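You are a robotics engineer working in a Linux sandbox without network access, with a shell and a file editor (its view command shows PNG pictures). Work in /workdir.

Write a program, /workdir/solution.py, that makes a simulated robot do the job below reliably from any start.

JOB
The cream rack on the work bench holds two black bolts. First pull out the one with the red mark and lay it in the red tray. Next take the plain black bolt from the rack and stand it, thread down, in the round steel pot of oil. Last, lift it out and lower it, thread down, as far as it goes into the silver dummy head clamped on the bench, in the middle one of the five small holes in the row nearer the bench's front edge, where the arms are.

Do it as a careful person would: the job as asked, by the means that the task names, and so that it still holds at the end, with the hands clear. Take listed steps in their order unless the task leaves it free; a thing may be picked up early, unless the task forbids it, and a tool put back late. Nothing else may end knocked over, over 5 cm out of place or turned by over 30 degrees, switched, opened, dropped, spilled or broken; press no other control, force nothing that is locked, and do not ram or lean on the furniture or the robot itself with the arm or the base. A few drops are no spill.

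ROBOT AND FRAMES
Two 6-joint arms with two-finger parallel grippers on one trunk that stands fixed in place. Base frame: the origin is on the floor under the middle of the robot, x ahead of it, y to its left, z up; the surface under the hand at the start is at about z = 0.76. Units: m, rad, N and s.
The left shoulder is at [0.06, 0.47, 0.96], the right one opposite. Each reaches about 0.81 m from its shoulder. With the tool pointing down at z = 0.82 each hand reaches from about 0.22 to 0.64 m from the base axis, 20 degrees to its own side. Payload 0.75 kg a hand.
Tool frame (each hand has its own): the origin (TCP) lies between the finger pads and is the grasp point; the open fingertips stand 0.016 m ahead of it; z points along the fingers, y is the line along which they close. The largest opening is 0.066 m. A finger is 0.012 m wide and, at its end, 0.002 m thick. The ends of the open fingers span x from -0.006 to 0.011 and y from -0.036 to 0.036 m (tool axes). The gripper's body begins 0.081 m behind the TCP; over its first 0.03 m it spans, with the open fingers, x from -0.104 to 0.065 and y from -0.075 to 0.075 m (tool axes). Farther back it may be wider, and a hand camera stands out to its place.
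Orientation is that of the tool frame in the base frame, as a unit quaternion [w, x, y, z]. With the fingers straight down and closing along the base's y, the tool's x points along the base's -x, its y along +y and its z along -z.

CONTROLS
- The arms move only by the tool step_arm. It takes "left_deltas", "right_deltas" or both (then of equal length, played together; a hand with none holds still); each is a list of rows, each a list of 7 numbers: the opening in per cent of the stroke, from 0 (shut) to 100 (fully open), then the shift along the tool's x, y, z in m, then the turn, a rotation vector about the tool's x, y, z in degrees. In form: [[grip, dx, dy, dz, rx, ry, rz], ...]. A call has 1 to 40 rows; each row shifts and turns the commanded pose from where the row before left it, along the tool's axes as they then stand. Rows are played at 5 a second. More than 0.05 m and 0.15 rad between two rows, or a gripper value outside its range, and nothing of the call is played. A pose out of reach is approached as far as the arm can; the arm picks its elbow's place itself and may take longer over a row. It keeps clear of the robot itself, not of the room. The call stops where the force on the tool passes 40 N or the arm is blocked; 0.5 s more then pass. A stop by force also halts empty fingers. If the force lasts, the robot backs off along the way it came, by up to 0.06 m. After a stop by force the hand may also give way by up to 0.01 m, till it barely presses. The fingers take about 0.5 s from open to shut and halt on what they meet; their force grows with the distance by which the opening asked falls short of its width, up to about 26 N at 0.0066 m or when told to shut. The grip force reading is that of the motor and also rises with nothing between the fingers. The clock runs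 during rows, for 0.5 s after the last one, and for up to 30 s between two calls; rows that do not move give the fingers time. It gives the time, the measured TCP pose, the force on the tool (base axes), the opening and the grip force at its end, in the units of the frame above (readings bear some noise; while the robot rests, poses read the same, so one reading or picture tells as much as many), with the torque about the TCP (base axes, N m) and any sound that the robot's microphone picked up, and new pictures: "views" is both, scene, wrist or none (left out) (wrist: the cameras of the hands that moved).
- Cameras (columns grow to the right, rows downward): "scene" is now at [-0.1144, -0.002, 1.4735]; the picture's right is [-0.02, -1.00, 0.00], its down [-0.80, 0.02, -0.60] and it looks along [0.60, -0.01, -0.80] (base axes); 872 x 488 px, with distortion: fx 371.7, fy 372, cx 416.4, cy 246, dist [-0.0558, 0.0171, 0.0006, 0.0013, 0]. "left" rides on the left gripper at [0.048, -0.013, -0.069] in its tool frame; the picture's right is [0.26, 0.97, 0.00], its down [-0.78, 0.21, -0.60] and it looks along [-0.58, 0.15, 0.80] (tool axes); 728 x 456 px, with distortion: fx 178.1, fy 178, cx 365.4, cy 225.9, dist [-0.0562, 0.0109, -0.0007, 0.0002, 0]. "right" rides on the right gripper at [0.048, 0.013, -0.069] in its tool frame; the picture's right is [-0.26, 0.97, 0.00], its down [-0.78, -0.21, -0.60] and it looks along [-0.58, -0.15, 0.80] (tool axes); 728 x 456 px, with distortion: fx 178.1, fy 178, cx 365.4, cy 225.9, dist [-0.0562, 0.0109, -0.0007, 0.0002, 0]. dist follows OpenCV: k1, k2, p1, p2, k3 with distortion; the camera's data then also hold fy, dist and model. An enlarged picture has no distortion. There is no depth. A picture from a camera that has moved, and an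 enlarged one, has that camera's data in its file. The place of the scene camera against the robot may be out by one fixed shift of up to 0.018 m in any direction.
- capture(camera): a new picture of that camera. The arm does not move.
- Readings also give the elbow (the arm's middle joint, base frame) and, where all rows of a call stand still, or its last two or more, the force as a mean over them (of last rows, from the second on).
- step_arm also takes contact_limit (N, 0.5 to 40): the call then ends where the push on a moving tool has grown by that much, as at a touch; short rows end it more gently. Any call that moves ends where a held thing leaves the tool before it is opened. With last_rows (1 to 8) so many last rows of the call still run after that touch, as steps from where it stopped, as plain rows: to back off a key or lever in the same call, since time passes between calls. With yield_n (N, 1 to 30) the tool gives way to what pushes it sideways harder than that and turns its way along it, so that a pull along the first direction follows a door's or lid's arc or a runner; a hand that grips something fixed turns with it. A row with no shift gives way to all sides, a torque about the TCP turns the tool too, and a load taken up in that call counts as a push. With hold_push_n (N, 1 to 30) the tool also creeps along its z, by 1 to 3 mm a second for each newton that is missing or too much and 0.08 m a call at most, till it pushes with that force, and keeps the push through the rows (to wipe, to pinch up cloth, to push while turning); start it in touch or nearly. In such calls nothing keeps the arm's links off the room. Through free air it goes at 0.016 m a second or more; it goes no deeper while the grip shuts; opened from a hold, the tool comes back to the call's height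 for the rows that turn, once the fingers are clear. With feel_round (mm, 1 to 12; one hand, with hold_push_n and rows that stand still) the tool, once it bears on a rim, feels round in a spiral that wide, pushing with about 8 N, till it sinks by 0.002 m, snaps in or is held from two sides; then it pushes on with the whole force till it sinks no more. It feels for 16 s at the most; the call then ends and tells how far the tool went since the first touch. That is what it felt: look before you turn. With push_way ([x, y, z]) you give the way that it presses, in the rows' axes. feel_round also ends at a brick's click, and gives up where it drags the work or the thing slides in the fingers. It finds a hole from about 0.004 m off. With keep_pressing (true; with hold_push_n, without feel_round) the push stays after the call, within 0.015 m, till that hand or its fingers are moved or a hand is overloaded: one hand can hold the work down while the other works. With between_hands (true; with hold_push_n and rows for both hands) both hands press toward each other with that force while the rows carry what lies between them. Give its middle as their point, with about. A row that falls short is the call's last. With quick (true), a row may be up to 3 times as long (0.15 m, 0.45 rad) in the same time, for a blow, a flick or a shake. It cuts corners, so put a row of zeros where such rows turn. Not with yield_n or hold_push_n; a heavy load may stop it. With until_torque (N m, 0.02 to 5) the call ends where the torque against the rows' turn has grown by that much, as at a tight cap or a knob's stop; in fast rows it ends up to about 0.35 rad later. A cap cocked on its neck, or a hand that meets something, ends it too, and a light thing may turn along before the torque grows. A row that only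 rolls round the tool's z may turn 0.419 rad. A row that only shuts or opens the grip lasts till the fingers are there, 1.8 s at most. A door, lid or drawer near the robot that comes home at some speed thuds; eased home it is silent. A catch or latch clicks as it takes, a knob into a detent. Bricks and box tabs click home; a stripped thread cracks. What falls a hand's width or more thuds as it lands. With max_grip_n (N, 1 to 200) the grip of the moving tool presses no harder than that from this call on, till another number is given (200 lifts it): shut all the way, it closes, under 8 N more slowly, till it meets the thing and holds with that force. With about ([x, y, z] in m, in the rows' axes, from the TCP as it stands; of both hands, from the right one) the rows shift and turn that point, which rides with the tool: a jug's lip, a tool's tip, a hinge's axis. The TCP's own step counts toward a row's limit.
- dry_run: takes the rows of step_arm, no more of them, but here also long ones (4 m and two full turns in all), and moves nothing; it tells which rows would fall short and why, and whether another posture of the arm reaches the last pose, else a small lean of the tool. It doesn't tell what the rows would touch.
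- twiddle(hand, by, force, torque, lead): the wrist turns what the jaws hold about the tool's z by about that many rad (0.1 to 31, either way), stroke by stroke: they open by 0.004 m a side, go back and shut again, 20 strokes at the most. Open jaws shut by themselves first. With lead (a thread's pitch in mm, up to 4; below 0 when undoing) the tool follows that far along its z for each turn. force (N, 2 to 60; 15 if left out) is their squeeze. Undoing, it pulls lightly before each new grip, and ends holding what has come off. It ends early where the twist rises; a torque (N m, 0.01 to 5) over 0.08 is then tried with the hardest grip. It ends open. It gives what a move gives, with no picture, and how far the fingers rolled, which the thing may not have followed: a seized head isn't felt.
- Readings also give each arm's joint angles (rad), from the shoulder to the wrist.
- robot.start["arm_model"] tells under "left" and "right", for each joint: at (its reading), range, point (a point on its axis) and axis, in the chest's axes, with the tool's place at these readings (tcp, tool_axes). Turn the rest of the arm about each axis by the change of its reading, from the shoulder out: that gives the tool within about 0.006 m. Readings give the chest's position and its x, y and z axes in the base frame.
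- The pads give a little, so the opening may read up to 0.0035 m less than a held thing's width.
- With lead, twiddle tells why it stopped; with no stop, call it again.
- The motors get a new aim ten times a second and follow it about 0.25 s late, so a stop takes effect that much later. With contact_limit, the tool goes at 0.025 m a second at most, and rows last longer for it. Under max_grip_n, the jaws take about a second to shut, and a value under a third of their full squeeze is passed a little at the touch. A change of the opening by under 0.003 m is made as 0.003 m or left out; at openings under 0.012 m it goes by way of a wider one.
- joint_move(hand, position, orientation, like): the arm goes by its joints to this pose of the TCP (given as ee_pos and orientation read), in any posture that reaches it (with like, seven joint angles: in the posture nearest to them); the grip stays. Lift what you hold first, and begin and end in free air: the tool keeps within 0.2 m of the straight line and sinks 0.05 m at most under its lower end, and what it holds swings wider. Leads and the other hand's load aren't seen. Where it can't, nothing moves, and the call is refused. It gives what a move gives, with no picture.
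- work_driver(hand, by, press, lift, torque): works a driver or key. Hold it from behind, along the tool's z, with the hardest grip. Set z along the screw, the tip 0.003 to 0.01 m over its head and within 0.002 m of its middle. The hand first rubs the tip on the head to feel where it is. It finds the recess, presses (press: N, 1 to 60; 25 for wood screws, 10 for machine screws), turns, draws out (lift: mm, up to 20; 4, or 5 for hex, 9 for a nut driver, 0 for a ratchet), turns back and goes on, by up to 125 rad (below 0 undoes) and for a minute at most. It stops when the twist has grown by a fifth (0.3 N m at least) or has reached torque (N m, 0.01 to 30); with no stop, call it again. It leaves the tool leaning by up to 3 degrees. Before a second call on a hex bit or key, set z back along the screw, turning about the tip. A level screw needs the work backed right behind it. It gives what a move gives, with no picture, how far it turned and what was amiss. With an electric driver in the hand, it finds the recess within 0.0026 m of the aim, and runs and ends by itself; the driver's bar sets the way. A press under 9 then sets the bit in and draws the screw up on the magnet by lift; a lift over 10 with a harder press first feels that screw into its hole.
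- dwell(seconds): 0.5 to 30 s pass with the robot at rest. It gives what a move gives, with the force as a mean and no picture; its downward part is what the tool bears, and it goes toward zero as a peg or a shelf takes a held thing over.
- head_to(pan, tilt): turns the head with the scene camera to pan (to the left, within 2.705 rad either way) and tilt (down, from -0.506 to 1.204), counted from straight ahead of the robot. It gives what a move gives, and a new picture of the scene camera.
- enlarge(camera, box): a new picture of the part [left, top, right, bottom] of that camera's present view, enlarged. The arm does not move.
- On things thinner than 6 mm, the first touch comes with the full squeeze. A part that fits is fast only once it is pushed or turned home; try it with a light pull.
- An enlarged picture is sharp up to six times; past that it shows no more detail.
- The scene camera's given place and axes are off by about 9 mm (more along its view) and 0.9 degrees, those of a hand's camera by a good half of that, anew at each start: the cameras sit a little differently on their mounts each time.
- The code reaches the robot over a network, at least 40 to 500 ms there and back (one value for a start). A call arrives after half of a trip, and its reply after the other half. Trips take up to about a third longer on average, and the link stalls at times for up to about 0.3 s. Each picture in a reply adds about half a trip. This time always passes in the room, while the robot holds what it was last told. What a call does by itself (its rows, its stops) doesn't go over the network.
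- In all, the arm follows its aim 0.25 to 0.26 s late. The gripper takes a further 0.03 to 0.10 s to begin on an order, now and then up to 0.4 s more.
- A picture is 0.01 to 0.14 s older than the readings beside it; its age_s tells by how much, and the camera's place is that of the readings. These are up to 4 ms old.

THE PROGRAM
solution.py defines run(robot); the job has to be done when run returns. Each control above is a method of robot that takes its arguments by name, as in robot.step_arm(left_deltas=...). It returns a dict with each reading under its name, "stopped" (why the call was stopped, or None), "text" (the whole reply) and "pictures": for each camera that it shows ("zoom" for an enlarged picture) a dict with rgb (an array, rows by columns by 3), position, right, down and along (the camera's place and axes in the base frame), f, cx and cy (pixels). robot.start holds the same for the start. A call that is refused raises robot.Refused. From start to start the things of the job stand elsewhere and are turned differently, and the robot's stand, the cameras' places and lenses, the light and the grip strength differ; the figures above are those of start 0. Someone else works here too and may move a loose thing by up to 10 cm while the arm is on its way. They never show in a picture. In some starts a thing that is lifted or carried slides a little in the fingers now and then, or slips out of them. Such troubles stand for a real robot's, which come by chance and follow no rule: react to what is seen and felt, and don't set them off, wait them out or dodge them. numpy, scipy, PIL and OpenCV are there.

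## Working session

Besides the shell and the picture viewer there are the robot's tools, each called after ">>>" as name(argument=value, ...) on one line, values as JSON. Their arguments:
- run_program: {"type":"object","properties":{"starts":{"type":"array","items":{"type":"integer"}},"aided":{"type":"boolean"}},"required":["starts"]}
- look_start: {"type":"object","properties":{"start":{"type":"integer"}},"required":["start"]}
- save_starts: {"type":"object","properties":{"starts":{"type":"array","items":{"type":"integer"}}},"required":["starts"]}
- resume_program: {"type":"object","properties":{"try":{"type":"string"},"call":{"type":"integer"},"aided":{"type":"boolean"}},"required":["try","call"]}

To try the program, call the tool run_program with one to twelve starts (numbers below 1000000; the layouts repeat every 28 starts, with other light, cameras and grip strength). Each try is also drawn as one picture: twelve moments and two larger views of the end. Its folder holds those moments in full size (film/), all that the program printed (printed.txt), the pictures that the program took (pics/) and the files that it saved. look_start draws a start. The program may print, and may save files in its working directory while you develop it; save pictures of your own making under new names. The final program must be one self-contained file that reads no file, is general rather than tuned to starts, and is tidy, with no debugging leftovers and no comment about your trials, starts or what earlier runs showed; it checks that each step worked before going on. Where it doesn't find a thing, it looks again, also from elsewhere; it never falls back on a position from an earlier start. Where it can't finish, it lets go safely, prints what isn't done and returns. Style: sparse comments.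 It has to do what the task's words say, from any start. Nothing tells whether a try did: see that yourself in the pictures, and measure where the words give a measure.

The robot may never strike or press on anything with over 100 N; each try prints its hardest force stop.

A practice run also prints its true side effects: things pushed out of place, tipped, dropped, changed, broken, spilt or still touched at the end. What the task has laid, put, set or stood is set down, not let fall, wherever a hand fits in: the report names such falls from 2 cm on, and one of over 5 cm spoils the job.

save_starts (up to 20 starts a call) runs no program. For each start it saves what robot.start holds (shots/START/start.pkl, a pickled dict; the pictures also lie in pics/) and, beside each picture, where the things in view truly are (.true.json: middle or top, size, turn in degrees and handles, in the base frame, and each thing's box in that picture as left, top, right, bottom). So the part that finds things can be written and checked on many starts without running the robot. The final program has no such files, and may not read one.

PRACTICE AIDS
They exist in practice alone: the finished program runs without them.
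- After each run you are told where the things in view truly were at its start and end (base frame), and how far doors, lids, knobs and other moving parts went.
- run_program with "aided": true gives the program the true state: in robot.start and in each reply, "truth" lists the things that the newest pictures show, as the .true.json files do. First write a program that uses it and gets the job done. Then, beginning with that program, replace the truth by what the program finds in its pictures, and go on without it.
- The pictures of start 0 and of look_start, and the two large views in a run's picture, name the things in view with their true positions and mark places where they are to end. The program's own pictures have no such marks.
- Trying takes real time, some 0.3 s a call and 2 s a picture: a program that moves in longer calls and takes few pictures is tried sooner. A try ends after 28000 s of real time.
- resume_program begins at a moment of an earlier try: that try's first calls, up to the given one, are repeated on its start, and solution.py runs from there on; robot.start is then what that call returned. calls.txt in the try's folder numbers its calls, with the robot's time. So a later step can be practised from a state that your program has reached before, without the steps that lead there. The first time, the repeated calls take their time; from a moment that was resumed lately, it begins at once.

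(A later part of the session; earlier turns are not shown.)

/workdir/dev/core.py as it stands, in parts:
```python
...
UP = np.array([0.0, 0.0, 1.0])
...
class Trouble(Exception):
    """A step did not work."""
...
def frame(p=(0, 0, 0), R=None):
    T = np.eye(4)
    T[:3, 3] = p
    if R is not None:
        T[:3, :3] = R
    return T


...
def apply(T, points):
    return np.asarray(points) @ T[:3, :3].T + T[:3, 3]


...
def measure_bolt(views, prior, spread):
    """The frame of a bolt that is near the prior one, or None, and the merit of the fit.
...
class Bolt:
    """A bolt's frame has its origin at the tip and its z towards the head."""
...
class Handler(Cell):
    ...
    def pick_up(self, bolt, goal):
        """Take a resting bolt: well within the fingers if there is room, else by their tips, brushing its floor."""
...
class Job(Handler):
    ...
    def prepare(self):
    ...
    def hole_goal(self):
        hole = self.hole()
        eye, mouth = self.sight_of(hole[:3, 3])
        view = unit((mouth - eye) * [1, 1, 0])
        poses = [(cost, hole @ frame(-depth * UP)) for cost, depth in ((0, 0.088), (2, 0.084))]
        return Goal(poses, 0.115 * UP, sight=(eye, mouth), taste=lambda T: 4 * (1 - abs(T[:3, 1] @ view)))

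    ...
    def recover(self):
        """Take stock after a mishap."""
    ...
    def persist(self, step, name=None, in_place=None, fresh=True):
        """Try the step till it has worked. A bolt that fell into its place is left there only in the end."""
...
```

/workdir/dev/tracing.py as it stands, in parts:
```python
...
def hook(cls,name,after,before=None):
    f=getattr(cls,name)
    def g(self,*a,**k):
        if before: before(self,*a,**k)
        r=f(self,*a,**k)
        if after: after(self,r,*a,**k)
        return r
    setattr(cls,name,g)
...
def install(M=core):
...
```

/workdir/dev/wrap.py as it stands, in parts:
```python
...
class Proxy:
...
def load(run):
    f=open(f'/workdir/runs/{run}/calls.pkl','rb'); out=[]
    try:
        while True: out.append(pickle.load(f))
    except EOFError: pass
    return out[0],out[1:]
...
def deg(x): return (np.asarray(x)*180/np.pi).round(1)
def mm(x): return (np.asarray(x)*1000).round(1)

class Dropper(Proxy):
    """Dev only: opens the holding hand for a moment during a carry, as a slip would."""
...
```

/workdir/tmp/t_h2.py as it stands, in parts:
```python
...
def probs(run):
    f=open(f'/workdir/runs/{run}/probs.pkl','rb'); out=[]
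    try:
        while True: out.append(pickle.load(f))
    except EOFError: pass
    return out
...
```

```bash
cd /workdir && sed -n '/^def measure_bolt/,/^# -----.* arms/p' src/b_see.py; cat >> dev/tracing.py <<'F'
def lift_drops(part,times=1,M=core):
    todo=[1]*times
    for n in ('lay_in_tray','stand_in_pot','set_in_head'):
        hook(M.Job,n,None,lambda c,*a,n=n:setattr(c,'_step',n))
    def arm(c,r,b,s):
        if todo and c._step=='set_in_head': todo.pop(); c.robot.part=part
    hook(M.Handler,'seize',arm)
F
cat > solution.py <<'F'
import sys; sys.path.insert(0,'/workdir/dev')
import wrap, core, tracing
tracing.install(); tracing.lift_drops(0.15,2)
def run(robot):
    core.run(wrap.Dropper(robot))
F
```

```text
def measure_bolt(views, prior, spread):
    """The frame of a bolt that is near the prior one, or None, and the merit of the fit.

    The spread is that of the shift of its middle, in its own axes, and of its two leans.
    """
    lever = BOLT_LENGTH / 2
    spread = np.array(spread) * [1, 1, 1, lever, lever]

    def supposed(d):
        axes = unit(np.c_[d[:, 3:], np.full(len(d), lever)])
        odds = np.log1p((d / spread) ** 2 / 3).sum(1)
        return apply(prior, d[:, :3] + lever * (UP - axes)), axes @ prior[:3, :3].T, odds

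    tip, axis, evidence, sight = fit_bolt(views, supposed, spread * np.random.default_rng(0).standard_t(4, (40000, 5)))
    measure_bolt.last = evidence, sight
    y = unit(prior[:3, 1] - axis * (prior[:3, 1] @ axis))
    pose = frame(tip, np.column_stack([np.cross(y, axis), y, axis]))
    return pose if evidence > max(3.5, 0.3 * sight) else None, evidence - 0.15 * sight


def fit_fallen(views, supposed, guesses):
    tip, axis, evidence, sight = fit_bolt(views, supposed, guesses, by_length=True)
    fit_fallen.last = evidence, sight
    if evidence < max(3.5 * len(views), 0.3 * sight):
        return None
    return along(tip, axis)


def fit_leaning(views, pot):
    """The frame of a bolt that leans on the pot's rim, thread down, or None."""
    def supposed(guesses):
        tips, rim = guesses[:, :3], (POT_RADIUS - 0.001) * unit(guesses[:, 3:])
        axes = unit(np.c_[rim, np.zeros(len(rim))] - tips)
        axes = unit(np.c_[rim, np.zeros(len(rim))] + 0.0044 * unit(UP - axes * axes[:, 2:]) - tips)
        room = np.c_[POT_RADIUS - 0.005 - np.hypot(*tips.T[:2]), tips[:, 2] + POT_RIM - POT_FLOOR - 0.002] / 0.002
        return apply(pot, tips), axes, room.min(1) ** 2 + 0.3 * np.log1p(room ** 2).sum(1)

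    random, count = np.random.default_rng(0), 60000
    tips = (POT_RADIUS - 0.005) * flat(random.uniform(0, 2 * np.pi, count))
    tips *= np.minimum(random.uniform(0, 4, (count, 1)), 1)
    tips[:, 2] = POT_FLOOR - POT_RIM + 0.002 + np.maximum(random.uniform(-0.08, 0.04, count), 0)
    return fit_fallen(views, supposed, np.c_[tips, POT_RADIUS * flat(random.uniform(0, 2 * np.pi, count))[:, :2]])


def floor_under(points, boxes):
    floor = np.full(len(points), BENCH)
    for T, half in boxes:
        top = T[2, 3] + half[2]
        over = (np.abs((points - T[:3, 3]) @ T[:3, :2]) < half[:2]).all(1) & (points[:, 2] > top - 0.01)
        floor = np.where(over, np.maximum(floor, top), floor)
    return floor


def settled(pose, eye, boxes):
    """The frame of a bolt that nearly lies flat, moved along the rays from the eye till it does."""
    ends = apply(pose, BOLT_ENDS)
    levels = floor_under(ends.mean(0, keepdims=True), boxes) + (0.0047, 0.0095)
    if np.abs(ends[:, 2] - levels).max() > 0.011:
        return pose
    tip, head = eye + (ends - eye) * ((levels - eye[2]) / (ends[:, 2] - eye[2]))[:, None]
    return along((tip + head - BOLT_LENGTH * unit(head - tip)) / 2, unit(head - tip))


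def fit_resting(views, guesses, boxes):
    """The frame of a bolt that rests on the boxes, or None. Each guess holds its two ends."""
    def supposed(ends):
        tips, heads = ends[:, :3], ends[:, 3:]
        axes = unit(heads - tips)
        lower = np.where(axes[:, 2:] > 0, tips, heads)
        odds = np.log1p(((lower[:, 2] - floor_under(lower, boxes) - 0.005) / 0.005) ** 2)
        odds += np.clip(4 * axes[:, 2], 0, 0.5) + np.clip(-4 * axes[:, 2], 0, 1.2)
        odds += ((np.linalg.norm(heads - tips, axis=1) - BOLT_LENGTH) / 0.01) ** 2
        odds += 10 * (np.abs(lower - BENCH_MIDDLE) > BENCH_HALF).any(1)
        return (tips + heads - BOLT_LENGTH * axes) / 2, axes, odds

    return fit_fallen(views, supposed, guesses)


def spot_bolt(view, boxes):
    """The frame of the most bolt-like dark bar in the view, or None. Its distance is a guess."""
    random, count = np.random.default_rng(0), 200000
    width = int(0.02 * view.scale(view.on_level([view.centre], BENCH))[0])
    darkness = cv2.morphologyEx(view.tones[..., 0], cv2.MORPH_BLACKHAT, np.ones((width, width)))
    rows, columns = np.nonzero(darkness * view.steel > 0.25)
    rays = view.rays(np.c_[columns, rows])
    ground = view.eye + rays * (ray_lengths(view.eye, rays, boxes)[:, None] - 0.005)
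    shown = np.flatnonzero(view.sees(ground) & (np.abs(ground - BENCH_MIDDLE) < BENCH_HALF).all(1))
    if len(shown) < 0.3 * width ** 2:
        return None
    chosen = random.choice(shown, count)
    rise = random.uniform(0, np.pi / 2, (count, 1)) * (random.uniform(size=(count, 1)) < 0.6)
    ways = np.cos(rise) * flat(random.uniform(0, 2 * np.pi, count)) + np.sin(rise) * UP
    part = random.uniform(0, BOLT_LENGTH, (count, 1)) * ways
    height = np.where(random.uniform(size=count) < 0.6, BENCH + 0.005, ground[chosen, 2]) + part[:, 2]
    lower = view.eye + rays[chosen] * ((height - view.eye[2]) / rays[chosen, 2])[:, None] - part
    upper = lower + BOLT_LENGTH * ways
    guesses = np.where(random.uniform(size=(count, 1)) < 0.6, np.c_[lower, upper], np.c_[upper, lower])
    return fit_resting([view], guesses, boxes)


def triangulate_bolt(views, eye, ends, boxes):
    """The frame of a bolt whose ends, either way round, lie about on the rays from the eye through these."""
    random = np.random.default_rng(0)
    rays = unit(ends - eye)
    guesses = eye + rays * (BENCH + 0.2 * random.uniform(size=(300000, 2, 1)) ** 3 - eye[2]) / rays[:, 2:]
    guesses += random.normal(0, 0.002, guesses.shape)
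    guesses += random.normal(0, 0.01, (len(guesses), 2, 1)) * unit(ends[1] - ends[0])
    guesses = guesses[np.abs(np.linalg.norm(guesses[:, 1] - guesses[:, 0], axis=1) - BOLT_LENGTH) < 0.005][:30000]
    return fit_resting(views, np.vstack([guesses, guesses[:, ::-1]]).reshape(-1, 6), boxes)


def band_redness(view, pose):
    """How red the side of the bolt's head is."""
    ring = 0.0075 * flat(np.linspace(0, 2 * np.pi, 48))
    band = apply(pose, ring[:, None] + np.linspace(0.133, 0.139, 4)[:, None] * UP)
    facing = (band - apply(pose, 0.136 * UP)) @ unit(view.eye - pose[:3, 3]) > 0
    red, green, blue = pick(view.tones, view.project(band))[facing].T
    return np.percentile(red - np.maximum(green, blue), 70)
```

>>> run_program(starts=[5073,5103,5194,5012], aided=true)

```text
start 5073: the program ran to its end; ended at 635 s after 269 calls; force stops 0; side effects: none; picture: runs/058_start5073/film.png
truly, at the start (base frame, m): red-marked reject bolt middle [0.55, -0.312, 0.837], turned 48.0 degrees; reject tray top [0.343, 0.229, 0.764], turned 120.0 degrees; head bolt middle [0.5, -0.268, 0.837], turned -90.0 degrees; steel oil pot middle [0.404, -0.001, 0.79], turned -30.0 degrees; red parts tray middle [0.343, 0.229, 0.78], turned 120.0 degrees; dummy head on the bench middle [0.63, 0.033, 0.843], turned -90.0 degrees; probe tool zero button middle [0.518, 0.403, 1.016], slid to -0.0 (shut 0.0, open 0.004); right seat foot middle [0.52, 0.391, 0.89], slid to -0.0 (shut 0.0, open 0.003); probe tool slide switch middle [0.518, 0.447, 1.016], slid to 0.0 (shut 0.0, open 0.012); black run-in button middle [0.515, -0.403, 0.836], slid to -0.0 (shut 0.0, open 0.004); fourth probe middle [0.52, 0.439, 0.845], slid to -0.0 (shut 0.0, open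 0.014); green run-out button middle [0.515, -0.463, 0.836], slid to -0.0 (shut 0.0, open 0.004)
truly, at the end (base frame, m): red-marked reject bolt middle [0.34, 0.233, 0.771], turned 33.0 degrees; reject tray top [0.343, 0.229, 0.764], turned 120.0 degrees; head bolt middle [0.581, 0.044, 0.843], turned -14.0 degrees; steel oil pot middle [0.404, -0.001, 0.79], turned -30.0 degrees; probe tool zero button middle [0.518, 0.403, 1.016], slid to -0.0 (shut 0.0, open 0.004); probe tool slide switch middle [0.518, 0.447, 1.016], slid to 0.0 (shut 0.0, open 0.012); multi-probe tool middle [0.531, 0.535, 0.973], turned -90.0 degrees; fourth probe middle [0.52, 0.439, 0.845], slid to -0.0 (shut 0.0, open 0.014); black run-in button middle [0.515, -0.403, 0.836], slid to -0.0 (shut 0.0, open 0.004); green run-out button middle [0.515, -0.463, 0.836], slid to -0.0 (shut 0.0, open 0.004); third probe middle [0.52, 0.535, 0.845], slid to -0.0 (shut 0.0, open 0.014); red parts tray middle [0.343, 0.229, 0.78], turned 120.0 degrees; second probe middle [0.52, 0.631, 0.845], slid to -0.0 (shut 0.0, open 0.014); main switch middle [0.655, -0.433, 0.844], turned to 90.0 degrees (shut 0.0, open 90.0)
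truly, parts that move: probe tool zero button slides from 0 (shut) to 4 (open) mm: -0 at the start, -0 to -0 on the way, -0 at the end; right seat foot slides from 0 (shut) to 3 (open) mm: -0 at the start, -0 to -0 on the way, -0 at the end; probe tool slide switch slides from 0 (shut) to 12 (open) mm: 0 at the start, 0 to 0 on the way, 0 at the end; black run-in button slides from 0 (shut) to 4 (open) mm: -0 at the start, -0 to -0 on the way, -0 at the end; fourth probe slides from 0 (shut) to 14 (open) mm: -0 at the start, -0 to -0 on the way, -0 at the end; green run-out button slides from 0 (shut) to 4 (open) mm: -0 at the start, -0 to -0 on the way, -0 at the end; main switch turns from 0 (shut) to 90 (open) degrees: 90 at the start, 90 to 90 on the way, 90 at the end; third probe slides from 0 (shut) to 14 (open) mm: -0 at the start, -0 to -0 on the way, -0 at the end
Trouble: the plain bolt slipped out of the left hand
Done

start 5103: the program ran to its end; ended at 440 s after 210 calls; force stops 0; side effects: none; picture: runs/058_start5103/film.png
truly, at the start (base frame, m): red-marked reject bolt middle [0.55, -0.262, 0.837], turned 48.0 degrees; reject tray top [0.369, 0.231, 0.764], turned 152.0 degrees; head bolt middle [0.5, -0.218, 0.837], turned -90.0 degrees; steel oil pot middle [0.4, 0.049, 0.79], turned -140.0 degrees; red parts tray middle [0.369, 0.231, 0.78], turned 152.0 degrees; probe tool zero button middle [0.518, 0.453, 1.016], slid to -0.0 (shut 0.0, open 0.004); dummy head on the bench middle [0.63, 0.083, 0.843], turned -90.0 degrees; black run-in button middle [0.515, -0.353, 0.836], slid to -0.0 (shut 0.0, open 0.004); right seat foot middle [0.52, 0.441, 0.89], slid to -0.0 (shut 0.0, open 0.003); green run-out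 button middle [0.515, -0.413, 0.836], slid to -0.0 (shut 0.0, open 0.004); probe tool slide switch middle [0.518, 0.497, 1.016], slid to 0.0 (shut 0.0, open 0.012); bolt rack middle [0.6, -0.24, 0.79], turned -90.0 degrees; fourth probe middle [0.52, 0.489, 0.845], slid to -0.0 (shut 0.0, open 0.014)
truly, at the end (base frame, m): red-marked reject bolt middle [0.367, 0.233, 0.771], turned 64.0 degrees; reject tray top [0.369, 0.231, 0.764], turned 152.0 degrees; head bolt middle [0.582, 0.095, 0.843], turned -18.0 degrees; steel oil pot middle [0.4, 0.049, 0.79], turned -140.0 degrees; probe tool zero button middle [0.518, 0.453, 1.016], slid to -0.0 (shut 0.0, open 0.004); probe tool slide switch middle [0.518, 0.497, 1.016], slid to 0.0 (shut 0.0, open 0.012); right seat foot middle [0.52, 0.441, 0.89], slid to -0.0 (shut 0.0, open 0.003); multi-probe tool middle [0.531, 0.585, 0.973], turned -90.0 degrees; fourth probe middle [0.52, 0.489, 0.845], slid to -0.0 (shut 0.0, open 0.014); green run-out button middle [0.515, -0.413, 0.836], slid to -0.0 (shut 0.0, open 0.004); black run-in button middle [0.515, -0.353, 0.836], slid to -0.0 (shut 0.0, open 0.004); third probe middle [0.52, 0.585, 0.845], slid to -0.0 (shut 0.0, open 0.014); red parts tray middle [0.369, 0.231, 0.78], turned 152.0 degrees; second probe middle [0.52, 0.681, 0.845], slid to -0.0 (shut 0.0, open 0.014); left seat foot middle [0.52, 0.729, 0.89], slid to -0.0 (shut 0.0, open 0.003)
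truly, parts that move: probe tool zero button slides from 0 (shut) to 4 (open) mm: -0 at the start, -0 to -0 on the way, -0 at the end; black run-in button slides from 0 (shut) to 4 (open) mm: -0 at the start, -0 to -0 on the way, -0 at the end; right seat foot slides from 0 (shut) to 3 (open) mm: -0 at the start, -0 to -0 on the way, -0 at the end; green run-out button slides from 0 (shut) to 4 (open) mm: -0 at the start, -0 to -0 on the way, -0 at the end; probe tool slide switch slides from 0 (shut) to 12 (open) mm: 0 at the start, 0 to 0 on the way, 0 at the end; fourth probe slides from 0 (shut) to 14 (open) mm: -0 at the start, -0 to -0 on the way, -0 at the end; main switch turns from 0 (shut) to 90 (open) degrees: 90 at the start, 90 to 90 on the way, 90 at the end; third probe slides from 0 (shut) to 14 (open) mm: -0 at the start, -0 to -0 on the way, -0 at the end
Done

start 5194: the program ran to its end; ended at 383 s after 183 calls; force stops 0; side effects: none; picture: runs/058_start5194/film.png
truly, at the start (base frame, m): red-marked reject bolt middle [0.55, -0.312, 0.837], turned 48.0 degrees; reject tray top [0.379, 0.115, 0.764], turned 67.0 degrees; head bolt middle [0.5, -0.268, 0.837], turned -90.0 degrees; steel oil pot middle [0.407, -0.051, 0.79], turned -77.0 degrees; black run-in button middle [0.515, -0.402, 0.836], slid to -0.0 (shut 0.0, open 0.004); red parts tray middle [0.379, 0.115, 0.78], turned 67.0 degrees; green run-out button middle [0.515, -0.462, 0.836], slid to -0.0 (shut 0.0, open 0.004); bolt rack middle [0.6, -0.29, 0.79], turned -90.0 degrees; probe tool zero button middle [0.518, 0.403, 1.016], slid to -0.0 (shut 0.0, open 0.004); main switch middle [0.655, -0.432, 0.844], turned to 90.0 degrees (shut 0.0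, open 90.0); fifth probe middle [0.52, 0.343, 0.845], slid to -0.0 (shut 0.0, open 0.014); dummy head on the bench middle [0.63, 0.033, 0.843], turned -90.0 degrees; probe tool slide switch middle [0.518, 0.447, 1.016], slid to 0.0 (shut 0.0, open 0.012)
truly, at the end (base frame, m): red-marked reject bolt middle [0.382, 0.116, 0.771], turned 162.0 degrees; reject tray top [0.379, 0.115, 0.764], turned 67.0 degrees; head bolt middle [0.582, 0.045, 0.843], turned -10.0 degrees; steel oil pot middle [0.407, -0.051, 0.79], turned -77.0 degrees; probe tool zero button middle [0.518, 0.403, 1.016], slid to -0.0 (shut 0.0, open 0.004); probe tool slide switch middle [0.518, 0.447, 1.016], slid to 0.0 (shut 0.0, open 0.012); multi-probe tool middle [0.531, 0.535, 0.973], turned -90.0 degrees; fourth probe middle [0.52, 0.439, 0.845], slid to -0.0 (shut 0.0, open 0.014); black run-in button middle [0.515, -0.402, 0.836], slid to -0.0 (shut 0.0, open 0.004); green run-out button middle [0.515, -0.462, 0.836], slid to -0.0 (shut 0.0, open 0.004); third probe middle [0.52, 0.535, 0.845], slid to -0.0 (shut 0.0, open 0.014); second probe middle [0.52, 0.631, 0.845], slid to -0.0 (shut 0.0, open 0.014); main switch middle [0.655, -0.432, 0.844], turned to 90.0 degrees (shut 0.0, open 90.0)
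truly, parts that move: black run-in button slides from 0 (shut) to 4 (open) mm: -0 at the start, -0 to -0 on the way, -0 at the end; green run-out button slides from 0 (shut) to 4 (open) mm: -0 at the start, -0 to -0 on the way, -0 at the end; probe tool zero button slides from 0 (shut) to 4 (open) mm: -0 at the start, -0 to -0 on the way, -0 at the end; main switch turns from 0 (shut) to 90 (open) degrees: 90 at the start, 90 to 90 on the way, 90 at the end; fifth probe slides from 0 (shut) to 14 (open) mm: -0 at the start, -0 to -0 on the way, -0 at the end; probe tool slide switch slides from 0 (shut) to 12 (open) mm: 0 at the start, 0 to 0 on the way, 0 at the end; fourth probe slides from 0 (shut) to 14 (open) mm: -0 at the start, -0 to -0 on the way, -0 at the end; third probe slides from 0 (shut) to 14 (open) mm: -0 at the start, -0 to -0 on the way, -0 at the end
Done

start 5012: the program ran to its end; ended at 408 s after 181 calls; force stops 0; side effects: none; picture: runs/058_start5012/film.png
truly, at the start (base frame, m): red-marked reject bolt middle [0.55, -0.312, 0.837], turned 48.0 degrees; reject tray top [0.302, 0.04, 0.764], turned -42.0 degrees; head bolt middle [0.5, -0.268, 0.837], turned -90.0 degrees; steel oil pot middle [0.335, -0.163, 0.79], turned -160.0 degrees; red parts tray middle [0.302, 0.04, 0.78], turned -42.0 degrees; dummy head on the bench middle [0.63, 0.033, 0.843], turned -90.0 degrees; probe tool zero button middle [0.518, 0.403, 1.016], slid to -0.0 (shut 0.0, open 0.004); right seat foot middle [0.52, 0.391, 0.89], slid to -0.0 (shut 0.0, open 0.003); probe tool slide switch middle [0.518, 0.447, 1.016], slid to 0.0 (shut 0.0, open 0.012)
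truly, at the end (base frame, m): red-marked reject bolt middle [0.3, 0.041, 0.771], turned -125.0 degrees; reject tray top [0.302, 0.04, 0.764], turned -42.0 degrees; head bolt middle [0.582, 0.044, 0.843], turned -39.0 degrees; steel oil pot middle [0.335, -0.163, 0.79], turned -160.0 degrees; probe tool zero button middle [0.518, 0.403, 1.016], slid to -0.0 (shut 0.0, open 0.004); probe tool slide switch middle [0.518, 0.447, 1.016], slid to 0.0 (shut 0.0, open 0.012); multi-probe tool middle [0.531, 0.535, 0.973], turned -90.0 degrees; right seat foot middle [0.52, 0.391, 0.89], slid to -0.0 (shut 0.0, open 0.003); fourth probe middle [0.52, 0.439, 0.845], slid to -0.0 (shut 0.0, open 0.014); black run-in button middle [0.515, -0.402, 0.836], slid to -0.0 (shut 0.0, open 0.004); green run-out button middle [0.515, -0.462, 0.836], slid to -0.0 (shut 0.0, open 0.004); third probe middle [0.52, 0.535, 0.845], slid to -0.0 (shut 0.0, open 0.014); second probe middle [0.52, 0.631, 0.845], slid to -0.0 (shut 0.0, open 0.014); main switch middle [0.655, -0.432, 0.844], turned to 90.0 degrees (shut 0.0, open 90.0)
truly, parts that move: probe tool zero button slides from 0 (shut) to 4 (open) mm: -0 at the start, -0 to -0 on the way, -0 at the end; right seat foot slides from 0 (shut) to 3 (open) mm: -0 at the start, -0 to -0 on the way, -0 at the end; probe tool slide switch slides from 0 (shut) to 12 (open) mm: 0 at the start, 0 to 0 on the way, 0 at the end; black run-in button slides from 0 (shut) to 4 (open) mm: -0 at the start, -0 to -0 on the way, -0 at the end; green run-out button slides from 0 (shut) to 4 (open) mm: -0 at the start, -0 to -0 on the way, -0 at the end; main switch turns from 0 (shut) to 90 (open) degrees: 90 at the start, 90 to 90 on the way, 90 at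 the end; fourth probe slides from 0 (shut) to 14 (open) mm: -0 at the start, -0 to -0 on the way, -0 at the end; third probe slides from 0 (shut) to 14 (open) mm: -0 at the start, -0 to -0 on the way, -0 at the end
Done
```

```bash
cd /workdir && for s in 5073 5103 5194 5012; do echo "--- $s"; sed -n '/== set_in_head/,$p' runs/058_start$s/log.txt | grep -E "measure|TROUBLE|seize|DROP|search|fit_fallen" | grep -v "red-marked" | cut -c1-180 | head -14; done
```

```text
--- 5073
#159 seize left cost 4.1 h 110.3 slant 35.0 az -109.9 [-38.  43.  77. -64.  59. 107.]
#165 measure True [22.4 45. ] plain centre [405.7   0.5 834.8] tilt 1.0 [-0.9  0.2] truth(#165) [406.   1. 835.] tilt 0
#168 seized plain centre [405.7   0.5 834.8] tilt 0.8 [-0.8  0.2] grip h 109.1 slant 34.9 ahead 1.8 y 0.0
DROP at call 169 left_deltas 1 12
STOP #169 step_arm stopped in row 10 (left hand): the held thing left the tool; the commanded pose is now the measured one
TROUBLE the plain bolt slipped out of the left hand
#176 == search plain centre [404.3   0.5 908.2] tilt 0.9 [-0.9  0.1]
  fit_fallen ['scene', 'right'] [ 9.  59.7] None
  fit_fallen ['scene', 'right', 'left'] [ 7.9 78.7] None
  fit_fallen ['scene'] [11.3 28. ] [[361.0, 1.0, 765.0], [475.0, 1.0, 850.0]]
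  fit_fallen ['scene', 'left'] [13.1 31.7] [[407.0, 1.0, 765.0], [406.0, 1.0, 907.0]]
#201 searched plain centre [406.8   0.6 835.8] tilt 0.2 [-0.2  0. ] truth(#199) [408.   2. 835.] tilt 0
#201 seize left cost 4.1 h 110.3 slant 35.0 az -102.2 [-39.  40.  83. -69.  52. 107.]
#207 measure True [17. 50.] plain centre [407.7   0.5 834.5] tilt 0.5 [-0.5  0.1] truth(#207) [408.   2. 835.] tilt 0
--- 5103
#158 seize left cost 4.2 h 110.3 slant 35.0 az -108.0 [-34.  36.  90. -66.  59. 117.]
#164 measure True [22.8 45. ] plain centre [402.6  55.3 834.3] tilt 2.1 [-2.  -0.4] truth(#164) [401.  50. 835.] tilt 0
#167 seized plain centre [403.9  54.8 834.3] tilt 2.3 [-2.3 -0.3] grip h 111.3 slant 35.1 ahead 2.3 y -0.0
DROP at call 168 left_deltas 1 12
#173 measure True [25.3 38. ] plain centre [583.2  98.6 947.1] tilt 1.1 [0.1 1.1] grip h 139.2 slant 35.7 ahead 3.1 y -0.9 truth(#173) [584.  93. 948.] tilt 1
#178 measure True [25.3 39. ] plain centre [581.1 101.1 969.4] tilt 0.4 [0.2 0.4] grip h 138.7 slant 36.1 ahead 2.5 y -0.8 truth(#178) [582.  95. 970.] tilt 0
#186 measure True [24.1 38. ] plain centre [581.8 100.7 953. ] tilt 1.0 [ 0.6 -0.8] grip h 139.3 slant 35.2 ahead 4.0 y -0.1 truth(#186) [582.  95. 954.] tilt 1
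#198 measure True [5.5 7. ] plain centre [581.4 100.7 840.1] tilt 0.0 [-0.  0.] truth(#198) [582.  95. 843.] tilt 0
#202 measure True [5.6 7. ] plain centre [581.5 100.7 840.1] tilt 0.1 [-0.1  0.1] truth(#202) [582.  95. 843.] tilt 0
#208 measure True [5.6 7. ] plain centre [581.5 100.7 840.1] tilt 0.2 [-0.2  0.1] truth(#208) [582.  95. 843.] tilt 0
--- 5194
#133 seize left cost 4.1 h 110.3 slant 35.0 az -98.5 [-44.  44.  74. -67.  46. 101.]
#139 measure True [23.6 45. ] plain centre [408.9 -51.9 834.6] tilt 2.2 [-2.1  0.6] truth(#139) [409. -51. 835.] tilt 0
#142 seized plain centre [409.9 -52.1 834.7] tilt 2.3 [-2.2  0.6] grip h 111.6 slant 34.6 ahead 1.5 y -0.0
DROP at call 143 left_deltas 1 12
#148 measure True [25.1 39. ] plain centre [582.3  42.9 944.9] tilt 0.3 [0.2 0.2] grip h 135.9 slant 34.9 ahead 2.2 y 1.3 truth(#148) [584.  44. 945.] tilt 0
#153 measure True [24.2 39. ] plain centre [583.1  44.  971.1] tilt 0.6 [ 0.4 -0.4] grip h 136.2 slant 34.5 ahead 3.7 y 1.8 truth(#153) [584.  46. 972.] tilt 0
#159 measure True [25.1 39. ] plain centre [580.7  43.8 951.1] tilt 0.3 [ 0.2 -0.3] grip h 137.1 slant 34.2 ahead 3.5 y 1.7 truth(#159) [582.  45. 952.] tilt 0
#171 measure True [5.4 7. ] plain centre [581.2  43.6 840.5] tilt 0.1 [-0.   0.1] truth(#171) [582.  45. 843.] tilt 0
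#175 measure True [5.4 7. ] plain centre [581.1  43.7 840.5] tilt 0.2 [-0.1  0.2] truth(#175) [582.  45. 843.] tilt 0
#181 measure True [5.4 7. ] plain centre [581.3  43.7 840.5] tilt 0.2 [-0.   0.2] truth(#181) [582.  45. 843.] tilt 0
--- 5012
#133 seize left cost 3.9 h 110.3 slant 35.0 az -90.1 [-59.  50.  64. -60.  29.  75.]
#139 measure True [26.1 45. ] plain centre [ 337.4 -164.3  833.6] tilt 0.2 [-0.2 -0. ] truth(#139) [ 337. -164.  835.] tilt 0
#142 seized plain centre [ 339.6 -164.3  833.7] tilt 0.7 [-0.7 -0. ] grip h 111.9 slant 34.7 ahead 1.8 y -0.0
DROP at call 143 left_deltas 1 13
#148 measure True [25.9 39. ] plain centre [585.   36.9 949.7] tilt 2.6 [-0.6  2.5] grip h 131.9 slant 37.4 ahead 5.9 y 1.4 truth(#148) [585.  38. 951.] tilt 3
#153 measure True [23.7 37. ] plain centre [580.7  43.6 971.4] tilt 1.2 [-0.5  1.1] grip h 130.6 slant 38.7 ahead 4.1 y 0.7 truth(#153) [581.  44. 971.] tilt 0
#157 measure True [24.7 37. ] plain centre [582.4  43.6 949.8] tilt 0.9 [ 0.4 -0.8] grip h 131.1 slant 37.8 ahead 5.4 y 0.3 truth(#157) [583.  44. 950.] tilt 1
#169 measure True [5. 7.] plain centre [582.3  43.8 840.3] tilt 0.2 [ 0.  -0.2] truth(#169) [582.  44. 843.] tilt 0
#173 measure True [5.1 7. ] plain centre [582.3  43.7 840.3] tilt 0.5 [-0.  -0.5] truth(#173) [582.  44. 843.] tilt 0
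#179 measure True [5.1 7. ] plain centre [582.3  43.7 840.3] tilt 0.5 [-0.1 -0.5] truth(#179) [582.  44. 843.] tilt 0
```

```bash
cd /workdir && cat > dev/lean_stub.py <<'F'
import sys; sys.path.insert(0,'/workdir/dev')
import wrap, core, tracing, numpy as np
from wrap import log, mm
tracing.install()
class Shim:
    def __init__(s,robot):
        s._r=robot; s.Refused=robot.Refused
        s.start=dict(robot.start,pictures={c:robot.capture(camera=c)['pictures'][c] for c in ('scene','left','right')})
    def __getattr__(s,n): return getattr(s._r,n)
def run(robot):
    job=core.Job(wrap.Proxy(Shim(robot)))
    job.find_bolts=lambda:None
    job.prepare()
    b=job.bolts['plain']=core.Bolt('plain',core.frame((*job.pot[:2,3],core.POT_FLOOR+0.05))); b.lost=True
    ease=core.Arm.ease
    def no(*a): raise core.Trouble('dev: no grasp')
    core.Arm.ease=no
    for k in range(5):
        try:
            job.recover(); job.pick_up(b,job.hole_goal())
        except core.Trouble as e: pass
    core.Arm.ease=ease
    print(job.persist(job.set_in_head,'plain',job.in_hole,False))
F
cp dev/lean_stub.py solution.py
```

```text
(no output)
```

>>> resume_program(try="056_start5073", call=227, aided=true)

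```text
start 5073: the program ran to its end; ended at 1152 s after 245 calls; force stops 0; side effects: none; picture: runs/059_start5073/film.png
truly, at the start (base frame, m): red-marked reject bolt middle [0.55, -0.312, 0.837], turned 48.0 degrees; reject tray top [0.343, 0.229, 0.764], turned 120.0 degrees; head bolt middle [0.5, -0.268, 0.837], turned -90.0 degrees; steel oil pot middle [0.404, -0.001, 0.79], turned -30.0 degrees; red parts tray middle [0.343, 0.229, 0.78], turned 120.0 degrees; dummy head on the bench middle [0.63, 0.033, 0.843], turned -90.0 degrees; probe tool zero button middle [0.518, 0.403, 1.016], slid to -0.0 (shut 0.0, open 0.004); right seat foot middle [0.52, 0.391, 0.89], slid to -0.0 (shut 0.0, open 0.003); probe tool slide switch middle [0.518, 0.447, 1.016], slid to 0.0 (shut 0.0, open 0.012); black run-in button middle [0.515, -0.403, 0.836], slid to -0.0 (shut 0.0, open 0.004); fourth probe middle [0.52, 0.439, 0.845], slid to -0.0 (shut 0.0, open 0.014); green run-out button middle [0.515, -0.463, 0.836], slid to -0.0 (shut 0.0, open 0.004)
truly, at the end (base frame, m): red-marked reject bolt middle [0.342, 0.232, 0.771], turned 33.0 degrees; reject tray top [0.343, 0.229, 0.764], turned 120.0 degrees; head bolt middle [0.582, 0.045, 0.843], turned -73.0 degrees; steel oil pot middle [0.411, 0.007, 0.79], turned -31.0 degrees; probe tool zero button middle [0.518, 0.403, 1.016], slid to -0.0 (shut 0.0, open 0.004); probe tool slide switch middle [0.518, 0.447, 1.016], slid to 0.0 (shut 0.0, open 0.012); multi-probe tool middle [0.531, 0.535, 0.973], turned -90.0 degrees; fourth probe middle [0.52, 0.439, 0.845], slid to -0.0 (shut 0.0, open 0.014); black run-in button middle [0.515, -0.403, 0.836], slid to -0.0 (shut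 0.0, open 0.004); green run-out button middle [0.515, -0.463, 0.836], slid to -0.0 (shut 0.0, open 0.004); third probe middle [0.52, 0.535, 0.845], slid to -0.0 (shut 0.0, open 0.014); red parts tray middle [0.343, 0.229, 0.78], turned 120.0 degrees; second probe middle [0.52, 0.631, 0.845], slid to -0.0 (shut 0.0, open 0.014); left seat foot middle [0.52, 0.679, 0.89], slid to -0.0 (shut 0.0, open 0.003); main switch middle [0.655, -0.433, 0.844], turned to 90.0 degrees (shut 0.0, open 90.0)
truly, parts that move: probe tool zero button slides from 0 (shut) to 4 (open) mm: -0 at the start, -0 to -0 on the way, -0 at the end; right seat foot slides from 0 (shut) to 3 (open) mm: -0 at the start, -0 to -0 on the way, -0 at the end; probe tool slide switch slides from 0 (shut) to 12 (open) mm: 0 at the start, 0 to 0 on the way, 0 at the end; black run-in button slides from 0 (shut) to 4 (open) mm: -0 at the start, -0 to -0 on the way, -0 at the end; fourth probe slides from 0 (shut) to 14 (open) mm: -0 at the start, -0 to -0 on the way, -0 at the end; green run-out button slides from 0 (shut) to 4 (open) mm: -0 at the start, -0 to -0 on the way, -0 at the end; main switch turns from 0 (shut) to 90 (open) degrees: 90 at the start, 90 to 90 on the way, 90 at the end; third probe slides from 0 (shut) to 14 (open) mm: -0 at the start, -0 to -0 on the way, -0 at the end
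Trouble: the plain bolt is 0.011 m off its place
Trouble: the plain bolt is 0.005 m off its place
Trouble: the plain bolt is 0.009 m off its place
Trouble: a pose is out of reach
Trouble: the plain bolt slipped out of the left hand
True
```

```bash
cd /workdir; sed -n '/found pot/,$p' runs/059_start5073/log.txt | grep -E "measure|TROUBLE|seize|DROP|search|fit_fallen|STOP|found pot|grip .* 0 ->|glide" | cut -c1-180 | head -90
```

```text
#69 found pot [404.7  -2.1] 0.0 [(69, [0.405, -0.001, 0.79], -30.0)]
#71 found pot [404.6  -2.6] 0.0 [(71, [0.405, -0.001, 0.79], -30.0)]
#71 == search plain centre [404.7  -2.1 885. ] tilt 0.0 [0. 0.]
  fit_fallen ['scene', 'right'] [20.9 49.4] [[420.0, 27.0, 766.0], [392.0, -78.0, 858.0]]
#80 searched plain centre [406.2 -25.2 812.3] tilt 49.8 [-11.3 -42.3] truth(#78) [407. -25. 815.] tilt 48
#80 seize left cost 9.6 h 110.3 slant 35.0 az -6.1 [-68.  51.  60.  42.  56. -15.]
#86 measure True [10.3 25. ] plain centre [407.4 -27.3 814.2] tilt 49.3 [ -9.9 -42.3] truth(#86) [407. -25. 815.] tilt 48
TROUBLE dev: no grasp
#90 found pot [403.   -3.4] 0.0 [(90, [0.405, -0.001, 0.79], -30.0)]
#92 measure True [12.2 25. ] plain centre [404.8 -25.3 815.2] tilt 49.3 [-10.8 -42. ] truth(#92) [407. -25. 815.] tilt 48
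#92 seize left cost 9.6 h 110.3 slant 35.0 az -6.4 [-68.  51.  60.  42.  56. -15.]
#98 measure True [10.6 25. ] plain centre [405.2 -24.8 814.6] tilt 50.2 [ -9.2 -43. ] truth(#98) [407. -25. 815.] tilt 48
TROUBLE dev: no grasp
#102 found pot [402.8  -2.9] 0.0 [(102, [0.405, -0.001, 0.79], -30.0)]
#104 measure True [12.1 25. ] plain centre [405.3 -25.  814.5] tilt 49.5 [-10.6 -42.3] truth(#104) [407. -25. 815.] tilt 48
#104 seize left cost 9.7 h 110.3 slant 35.0 az -5.8 [-68.  51.  60.  42.  56. -15.]
#110 measure True [10.5 25. ] plain centre [408.1 -28.3 812.9] tilt 52.3 [ -7.6 -44.7] truth(#110) [407. -25. 815.] tilt 48
TROUBLE dev: no grasp
#114 found pot [402.8  -3. ] 0.0 [(114, [0.405, -0.001, 0.79], -30.0)]
#116 measure True [11.5 25. ] plain centre [407.5 -28.2 812.7] tilt 51.7 [ -7.9 -44.2] truth(#116) [407. -25. 815.] tilt 48
#116 seize left cost 12.1 h 112.6 slant 22.0 az -26.6 [-64.  45.  69.  32.  41.  -3.]
#122 measure True [10.6 25. ] plain centre [409.2 -33.  811.7] tilt 43.5 [-12.9 -37.3] truth(#122) [407. -25. 815.] tilt 48
TROUBLE the plain bolt is 0.018 m off its place
#126 found pot [404.2  -2.5] 0.0 [(126, [0.405, -0.001, 0.79], -30.0)]
#128 measure True [11.2 25. ] plain centre [408.6 -31.1 812.9] tilt 43.5 [-16. -36.] truth(#128) [407. -25. 815.] tilt 48
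#128 seize left cost 6.9 h 110.3 slant 35.0 az -24.9 [-64.  45.  71.  36.  40.  -5.]
#134 measure True [11.1 25. ] plain centre [405.9 -27.  814.5] tilt 46.5 [-12.4 -39.7] truth(#134) [407. -25. 815.] tilt 48
TROUBLE dev: no grasp
#138 found pot [403.2  -3.4] 0.0 [(138, [0.405, -0.001, 0.79], -30.0)]
#140 measure True [12.2 25. ] plain centre [404.5 -25.6 815.2] tilt 47.2 [-12.1 -40.2] truth(#140) [407. -25. 815.] tilt 48
#140 seize left cost 7.5 h 110.3 slant 35.0 az -15.9 [-65.  48.  63.  32.  50.  -2.]
#146 measure True [12.3 25. ] plain centre [404.7 -25.5 816.1] tilt 53.5 [ -7.1 -45.5] truth(#146) [407. -25. 815.] tilt 48
TROUBLE the plain bolt is 0.011 m off its place
#150 found pot [402.9  -3.3] 0.0 [(150, [0.405, -0.001, 0.79], -30.0)]
#152 measure True [10.5 23. ] plain centre [404.  -25.1 816.2] tilt 49.2 [-10.8 -42. ] truth(#152) [407. -25. 815.] tilt 48
#152 seize left cost 9.7 h 110.3 slant 35.0 az -11.2 [-65.  50.  59.  32.  55.  -2.]
#158 measure True [13.3 25. ] plain centre [405.9 -26.5 814.8] tilt 53.3 [ -7.3 -45.3] truth(#158) [407. -25. 815.] tilt 48
TROUBLE the plain bolt is 0.005 m off its place
#162 found pot [402.9  -3.5] 0.0 [(162, [0.405, -0.001, 0.79], -30.0)]
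#164 measure True [10.8 23. ] plain centre [406.3 -26.8 814.5] tilt 52.9 [ -8.3 -45. ] truth(#164) [407. -25. 815.] tilt 48
#164 seize left cost 12.9 h 112.6 slant 22.0 az -23.8 [-64.  46.  69.  35.  42.  -6.]
#170 measure True [10.3 23. ] plain centre [406.1 -26.6 814.8] tilt 47.2 [-11.7 -40.4] truth(#170) [407. -25. 815.] tilt 48
TROUBLE the plain bolt is 0.009 m off its place
#174 found pot [402.9  -3.3] 0.0 [(174, [0.405, -0.001, 0.79], -30.0)]
#176 measure True [12.2 25. ] plain centre [404.4 -25.3 815.4] tilt 48.1 [-11.4 -41.1] truth(#176) [407. -25. 815.] tilt 48
#176 seize left cost 8.5 h 110.3 slant 35.0 az -13.3 [-65.  49.  62.  33.  53.  -3.]
#182 measure True [12.6 25. ] plain centre [405.2 -25.4 815.5] tilt 52.2 [ -8.  -44.6] truth(#182) [407. -25. 815.] tilt 48
#184    glide left [398.6 -53.9 843.3] miss [0.7 0.1 1.7] [-0.  -0.2 -0.2]  F [-12.  24.   2.] 
#185   grip left 0 -> 0.0087
#185 seized plain centre [407.1 -24.9 816.6] tilt 52.4 [ -8.3 -44.6] grip h 112.2 slant 34.8 ahead 2.5 y -0.0
STOP #189 step_arm stopped in row 6 (left hand): the held thing left the tool; the commanded pose is now the measured one
TROUBLE the plain bolt slipped out of the left hand
#194 found pot [410.    6.5] 0.0 [(194, [0.411, 0.007, 0.79], -30.0)]
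#194 == search plain centre [428.   18.9 856. ] tilt 50.9 [ -1.6 -44.4]
  fit_fallen ['scene', 'left'] [27.5 56.2] [[404.0, 38.0, 766.0], [426.0, -68.0, 858.0]]
#203 searched plain centre [415.  -14.6 811.9] tilt 49.6 [  8.5 -42.8] truth(#201) [416. -14. 814.] tilt 49
#203 seize right cost 10.6 h 112.6 slant 22.0 az -15.7 [ 60.  43.  71. -35.  62. 139.]
#209 measure True [15.6 30.9] plain centre [414.6 -18.4 816.1] tilt 47.8 [  7.7 -41.7] truth(#209) [416. -14. 814.] tilt 49
#211    glide right [416.5 -45.9 849.2] miss [ 0.2 -0.2  1. ] [ 0.  -0.2 -0. ]  F [-10. -14.   2.] 
#212   grip right 0 -> 0.0087
#212 seized plain centre [415.4 -18.  816.4] tilt 47.9 [  7.6 -41.8] grip h 113.7 slant 21.8 ahead 5.8 y -0.0
#213    glide right [418.6 -64.3 931.3] miss [-2.6  1.8  0.1] [0.1 0.3 0.2] tip miss [-3.3  1.9  0.2] F [  1.   1. -10.] 
#218 measure True [12.7 24. ] plain centre [580.4  43.1 972.9] tilt 0.4 [-0.4  0.2] grip h 116.7 slant 21.9 ahead 5.6 y 0.7 truth(#218) [585.  45. 973.] tilt 1
#223 measure True [17.2 25. ] plain centre [582.2  42.1 951.5] tilt 0.2 [-0.1 -0.1] grip h 118.0 slant 22.3 ahead 5.3 y 0.1 truth(#223) [585.  44. 952.] tilt 2
#230 measure True [17.2 25. ] plain centre [581.4  43.1 950.9] tilt 0.2 [0.2 0.1] grip h 118.1 slant 22.1 ahead 6.1 y 0.4 truth(#230) [583.  45. 951.] tilt 2
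#231    glide right [575.7  38.6 985.9] miss [ 0.2 -0.7  1.7] [ 0.1  0.1 -0.3] tip miss [ 0.  -0.5  1.7] F [1. 3. 4.] 
#232    glide right [574.9  38.5 954.4] miss [-0.6 -0.7  2.2] [ 0.1 -0.1 -0.1] tip miss [-0.5 -0.5  2.2] F [2. 3. 4.] 
#233    glide right [575.2  39.7 923.7] miss [-0.4  0.4  1.5] [ 0.2 -0.1  0.1] tip miss [-0.3  0.8  1.5] F [1. 3. 4.] 
#234    glide right [575.9  39.9 896.3] miss [0.3 0.7 6.1] [ 0.3 -0.3  0.2] tip miss [1.  1.2 6.1] F [-5. -5.  8.] 
#238    glide right [536.   16.6 911. ] miss [0.1 1.1 2.6] [ 0.5 -0.3  0.1]  F [13. 14. -8.] 
#242 measure True [5.1 7. ] plain centre [581.1  42.8 840.2] tilt 0.1 [-0.  -0.1] truth(#242) [582.  45. 843.] tilt 0
```

```bash
cd /workdir && cat > tmp/t_l1.py <<'F'
import sys; sys.path.insert(0,'/workdir/dev')
import pickle, numpy as np, core
from core import *
from wrap import mm,deg
P=[]
f=open('runs/059_start5073/probs.pkl','rb')
try:
    while True: P.append(pickle.load(f))
except EOFError: pass
def s(T): return '%s tilt %s %s'%(mm(apply(T,0.071*UP)),deg(np.arccos(T[2,2])),deg(T[:2,2]))
for a,b in zip(P,P[1:]):
    if len(a['views'])==1 and len(b['views'])==2 and not b['held']:
        one,_=measure_bolt(b['views'],b['prior'],b['spread'])
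        two,_=measure_bolt(a['views']+b['views'],one,b['spread'])
        print(b['n'],'one',s(one),'| two',s(two),np.round(measure_bolt.last,1))
F
python3 tmp/t_l1.py; grep -n "def joints_for" -A16 src/b_cal.py; grep -n "def posture_near" -A12 src/a_kin.py
```

```text
98 one [405.2 -24.8 814.6] tilt 50.2 [ -9.2 -43. ] | two [404.4 -24.9 815.6] tilt 49.2 [-10.8 -42. ] [23.8 50. ]
110 one [408.1 -28.3 812.9] tilt 52.3 [ -7.6 -44.7] | two [404.8 -25.  814.9] tilt 49.5 [-10.6 -42.2] [23.3 50. ]
122 one [409.2 -33.  811.7] tilt 43.5 [-12.9 -37.3] | two [408.  -29.7 813. ] tilt 44.4 [-14.7 -37.3] [21.8 50. ]
134 one [405.9 -27.  814.5] tilt 46.5 [-12.4 -39.7] | two [405.2 -25.9 815. ] tilt 48.0 [-11.8 -40.9] [23.6 50. ]
146 one [404.7 -25.5 816.1] tilt 53.5 [ -7.1 -45.5] | two [404.5 -24.9 815.6] tilt 49.1 [-10.8 -42. ] [24.4 50. ]
158 one [405.9 -26.5 814.8] tilt 53.3 [ -7.3 -45.3] | two [404.3 -25.  816. ] tilt 49.4 [-10.7 -42.2] [24.7 50. ]
170 one [406.1 -26.6 814.8] tilt 47.2 [-11.7 -40.4] | two [405.  -25.8 815. ] tilt 48.2 [-11.2 -41.2] [23.6 50. ]
182 one [405.2 -25.4 815.5] tilt 52.2 [ -8.  -44.6] | two [404.4 -25.  815.3] tilt 48.0 [-11.  -41.1] [24.2 50. ]
246:    def joints_for(self, hand, T, near):
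247-        """Joint readings at which the tool truly is at T."""
248-        aim, q = T, near
249-        for _ in range(3):
250-            errors = self.joint_errors(hand, q, self.x[self.PART[hand]])
251-            q = posture_near(hand, aim, q + errors, 0)
252-            if q is None:
253-                raise Trouble('a pose is out of reach')
254-            q = q - errors
255-            aim = T @ inverse(self.links(hand, q)[2]) @ aim
256-        return q
257-
258-    def camera(self, camera, reading, q, x=None):
259-        flaws = (self.x if x is None else x)[self.PART[camera]]
260-        if camera == 'scene':
261-            return shifted(reading @ nudge(flaws[:6]), flaws[6:])
262-        return self.links(camera, q, x)[2] @ inverse(forward(camera, q)) @ reading @ nudge(flaws[17:])
175:def posture_near(hand, T, q, margin=0.08):
176-    return min(postures(hand, T, margin), key=lambda c: np.abs(c - q).sum(), default=None)
177-
178-
179-# ---------------------------------------------------------------- clearance
180-
181-def box(T, low, high):
182-    low, high = np.array(low, float), np.array(high, float)
183-    return T @ frame((low + high) / 2), (high - low) / 2
184-
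185-
186-def lattice(low, high, spacing):
187-    counts = np.ceil((np.array(high) - low) / spacing).astype(int) + 1
```

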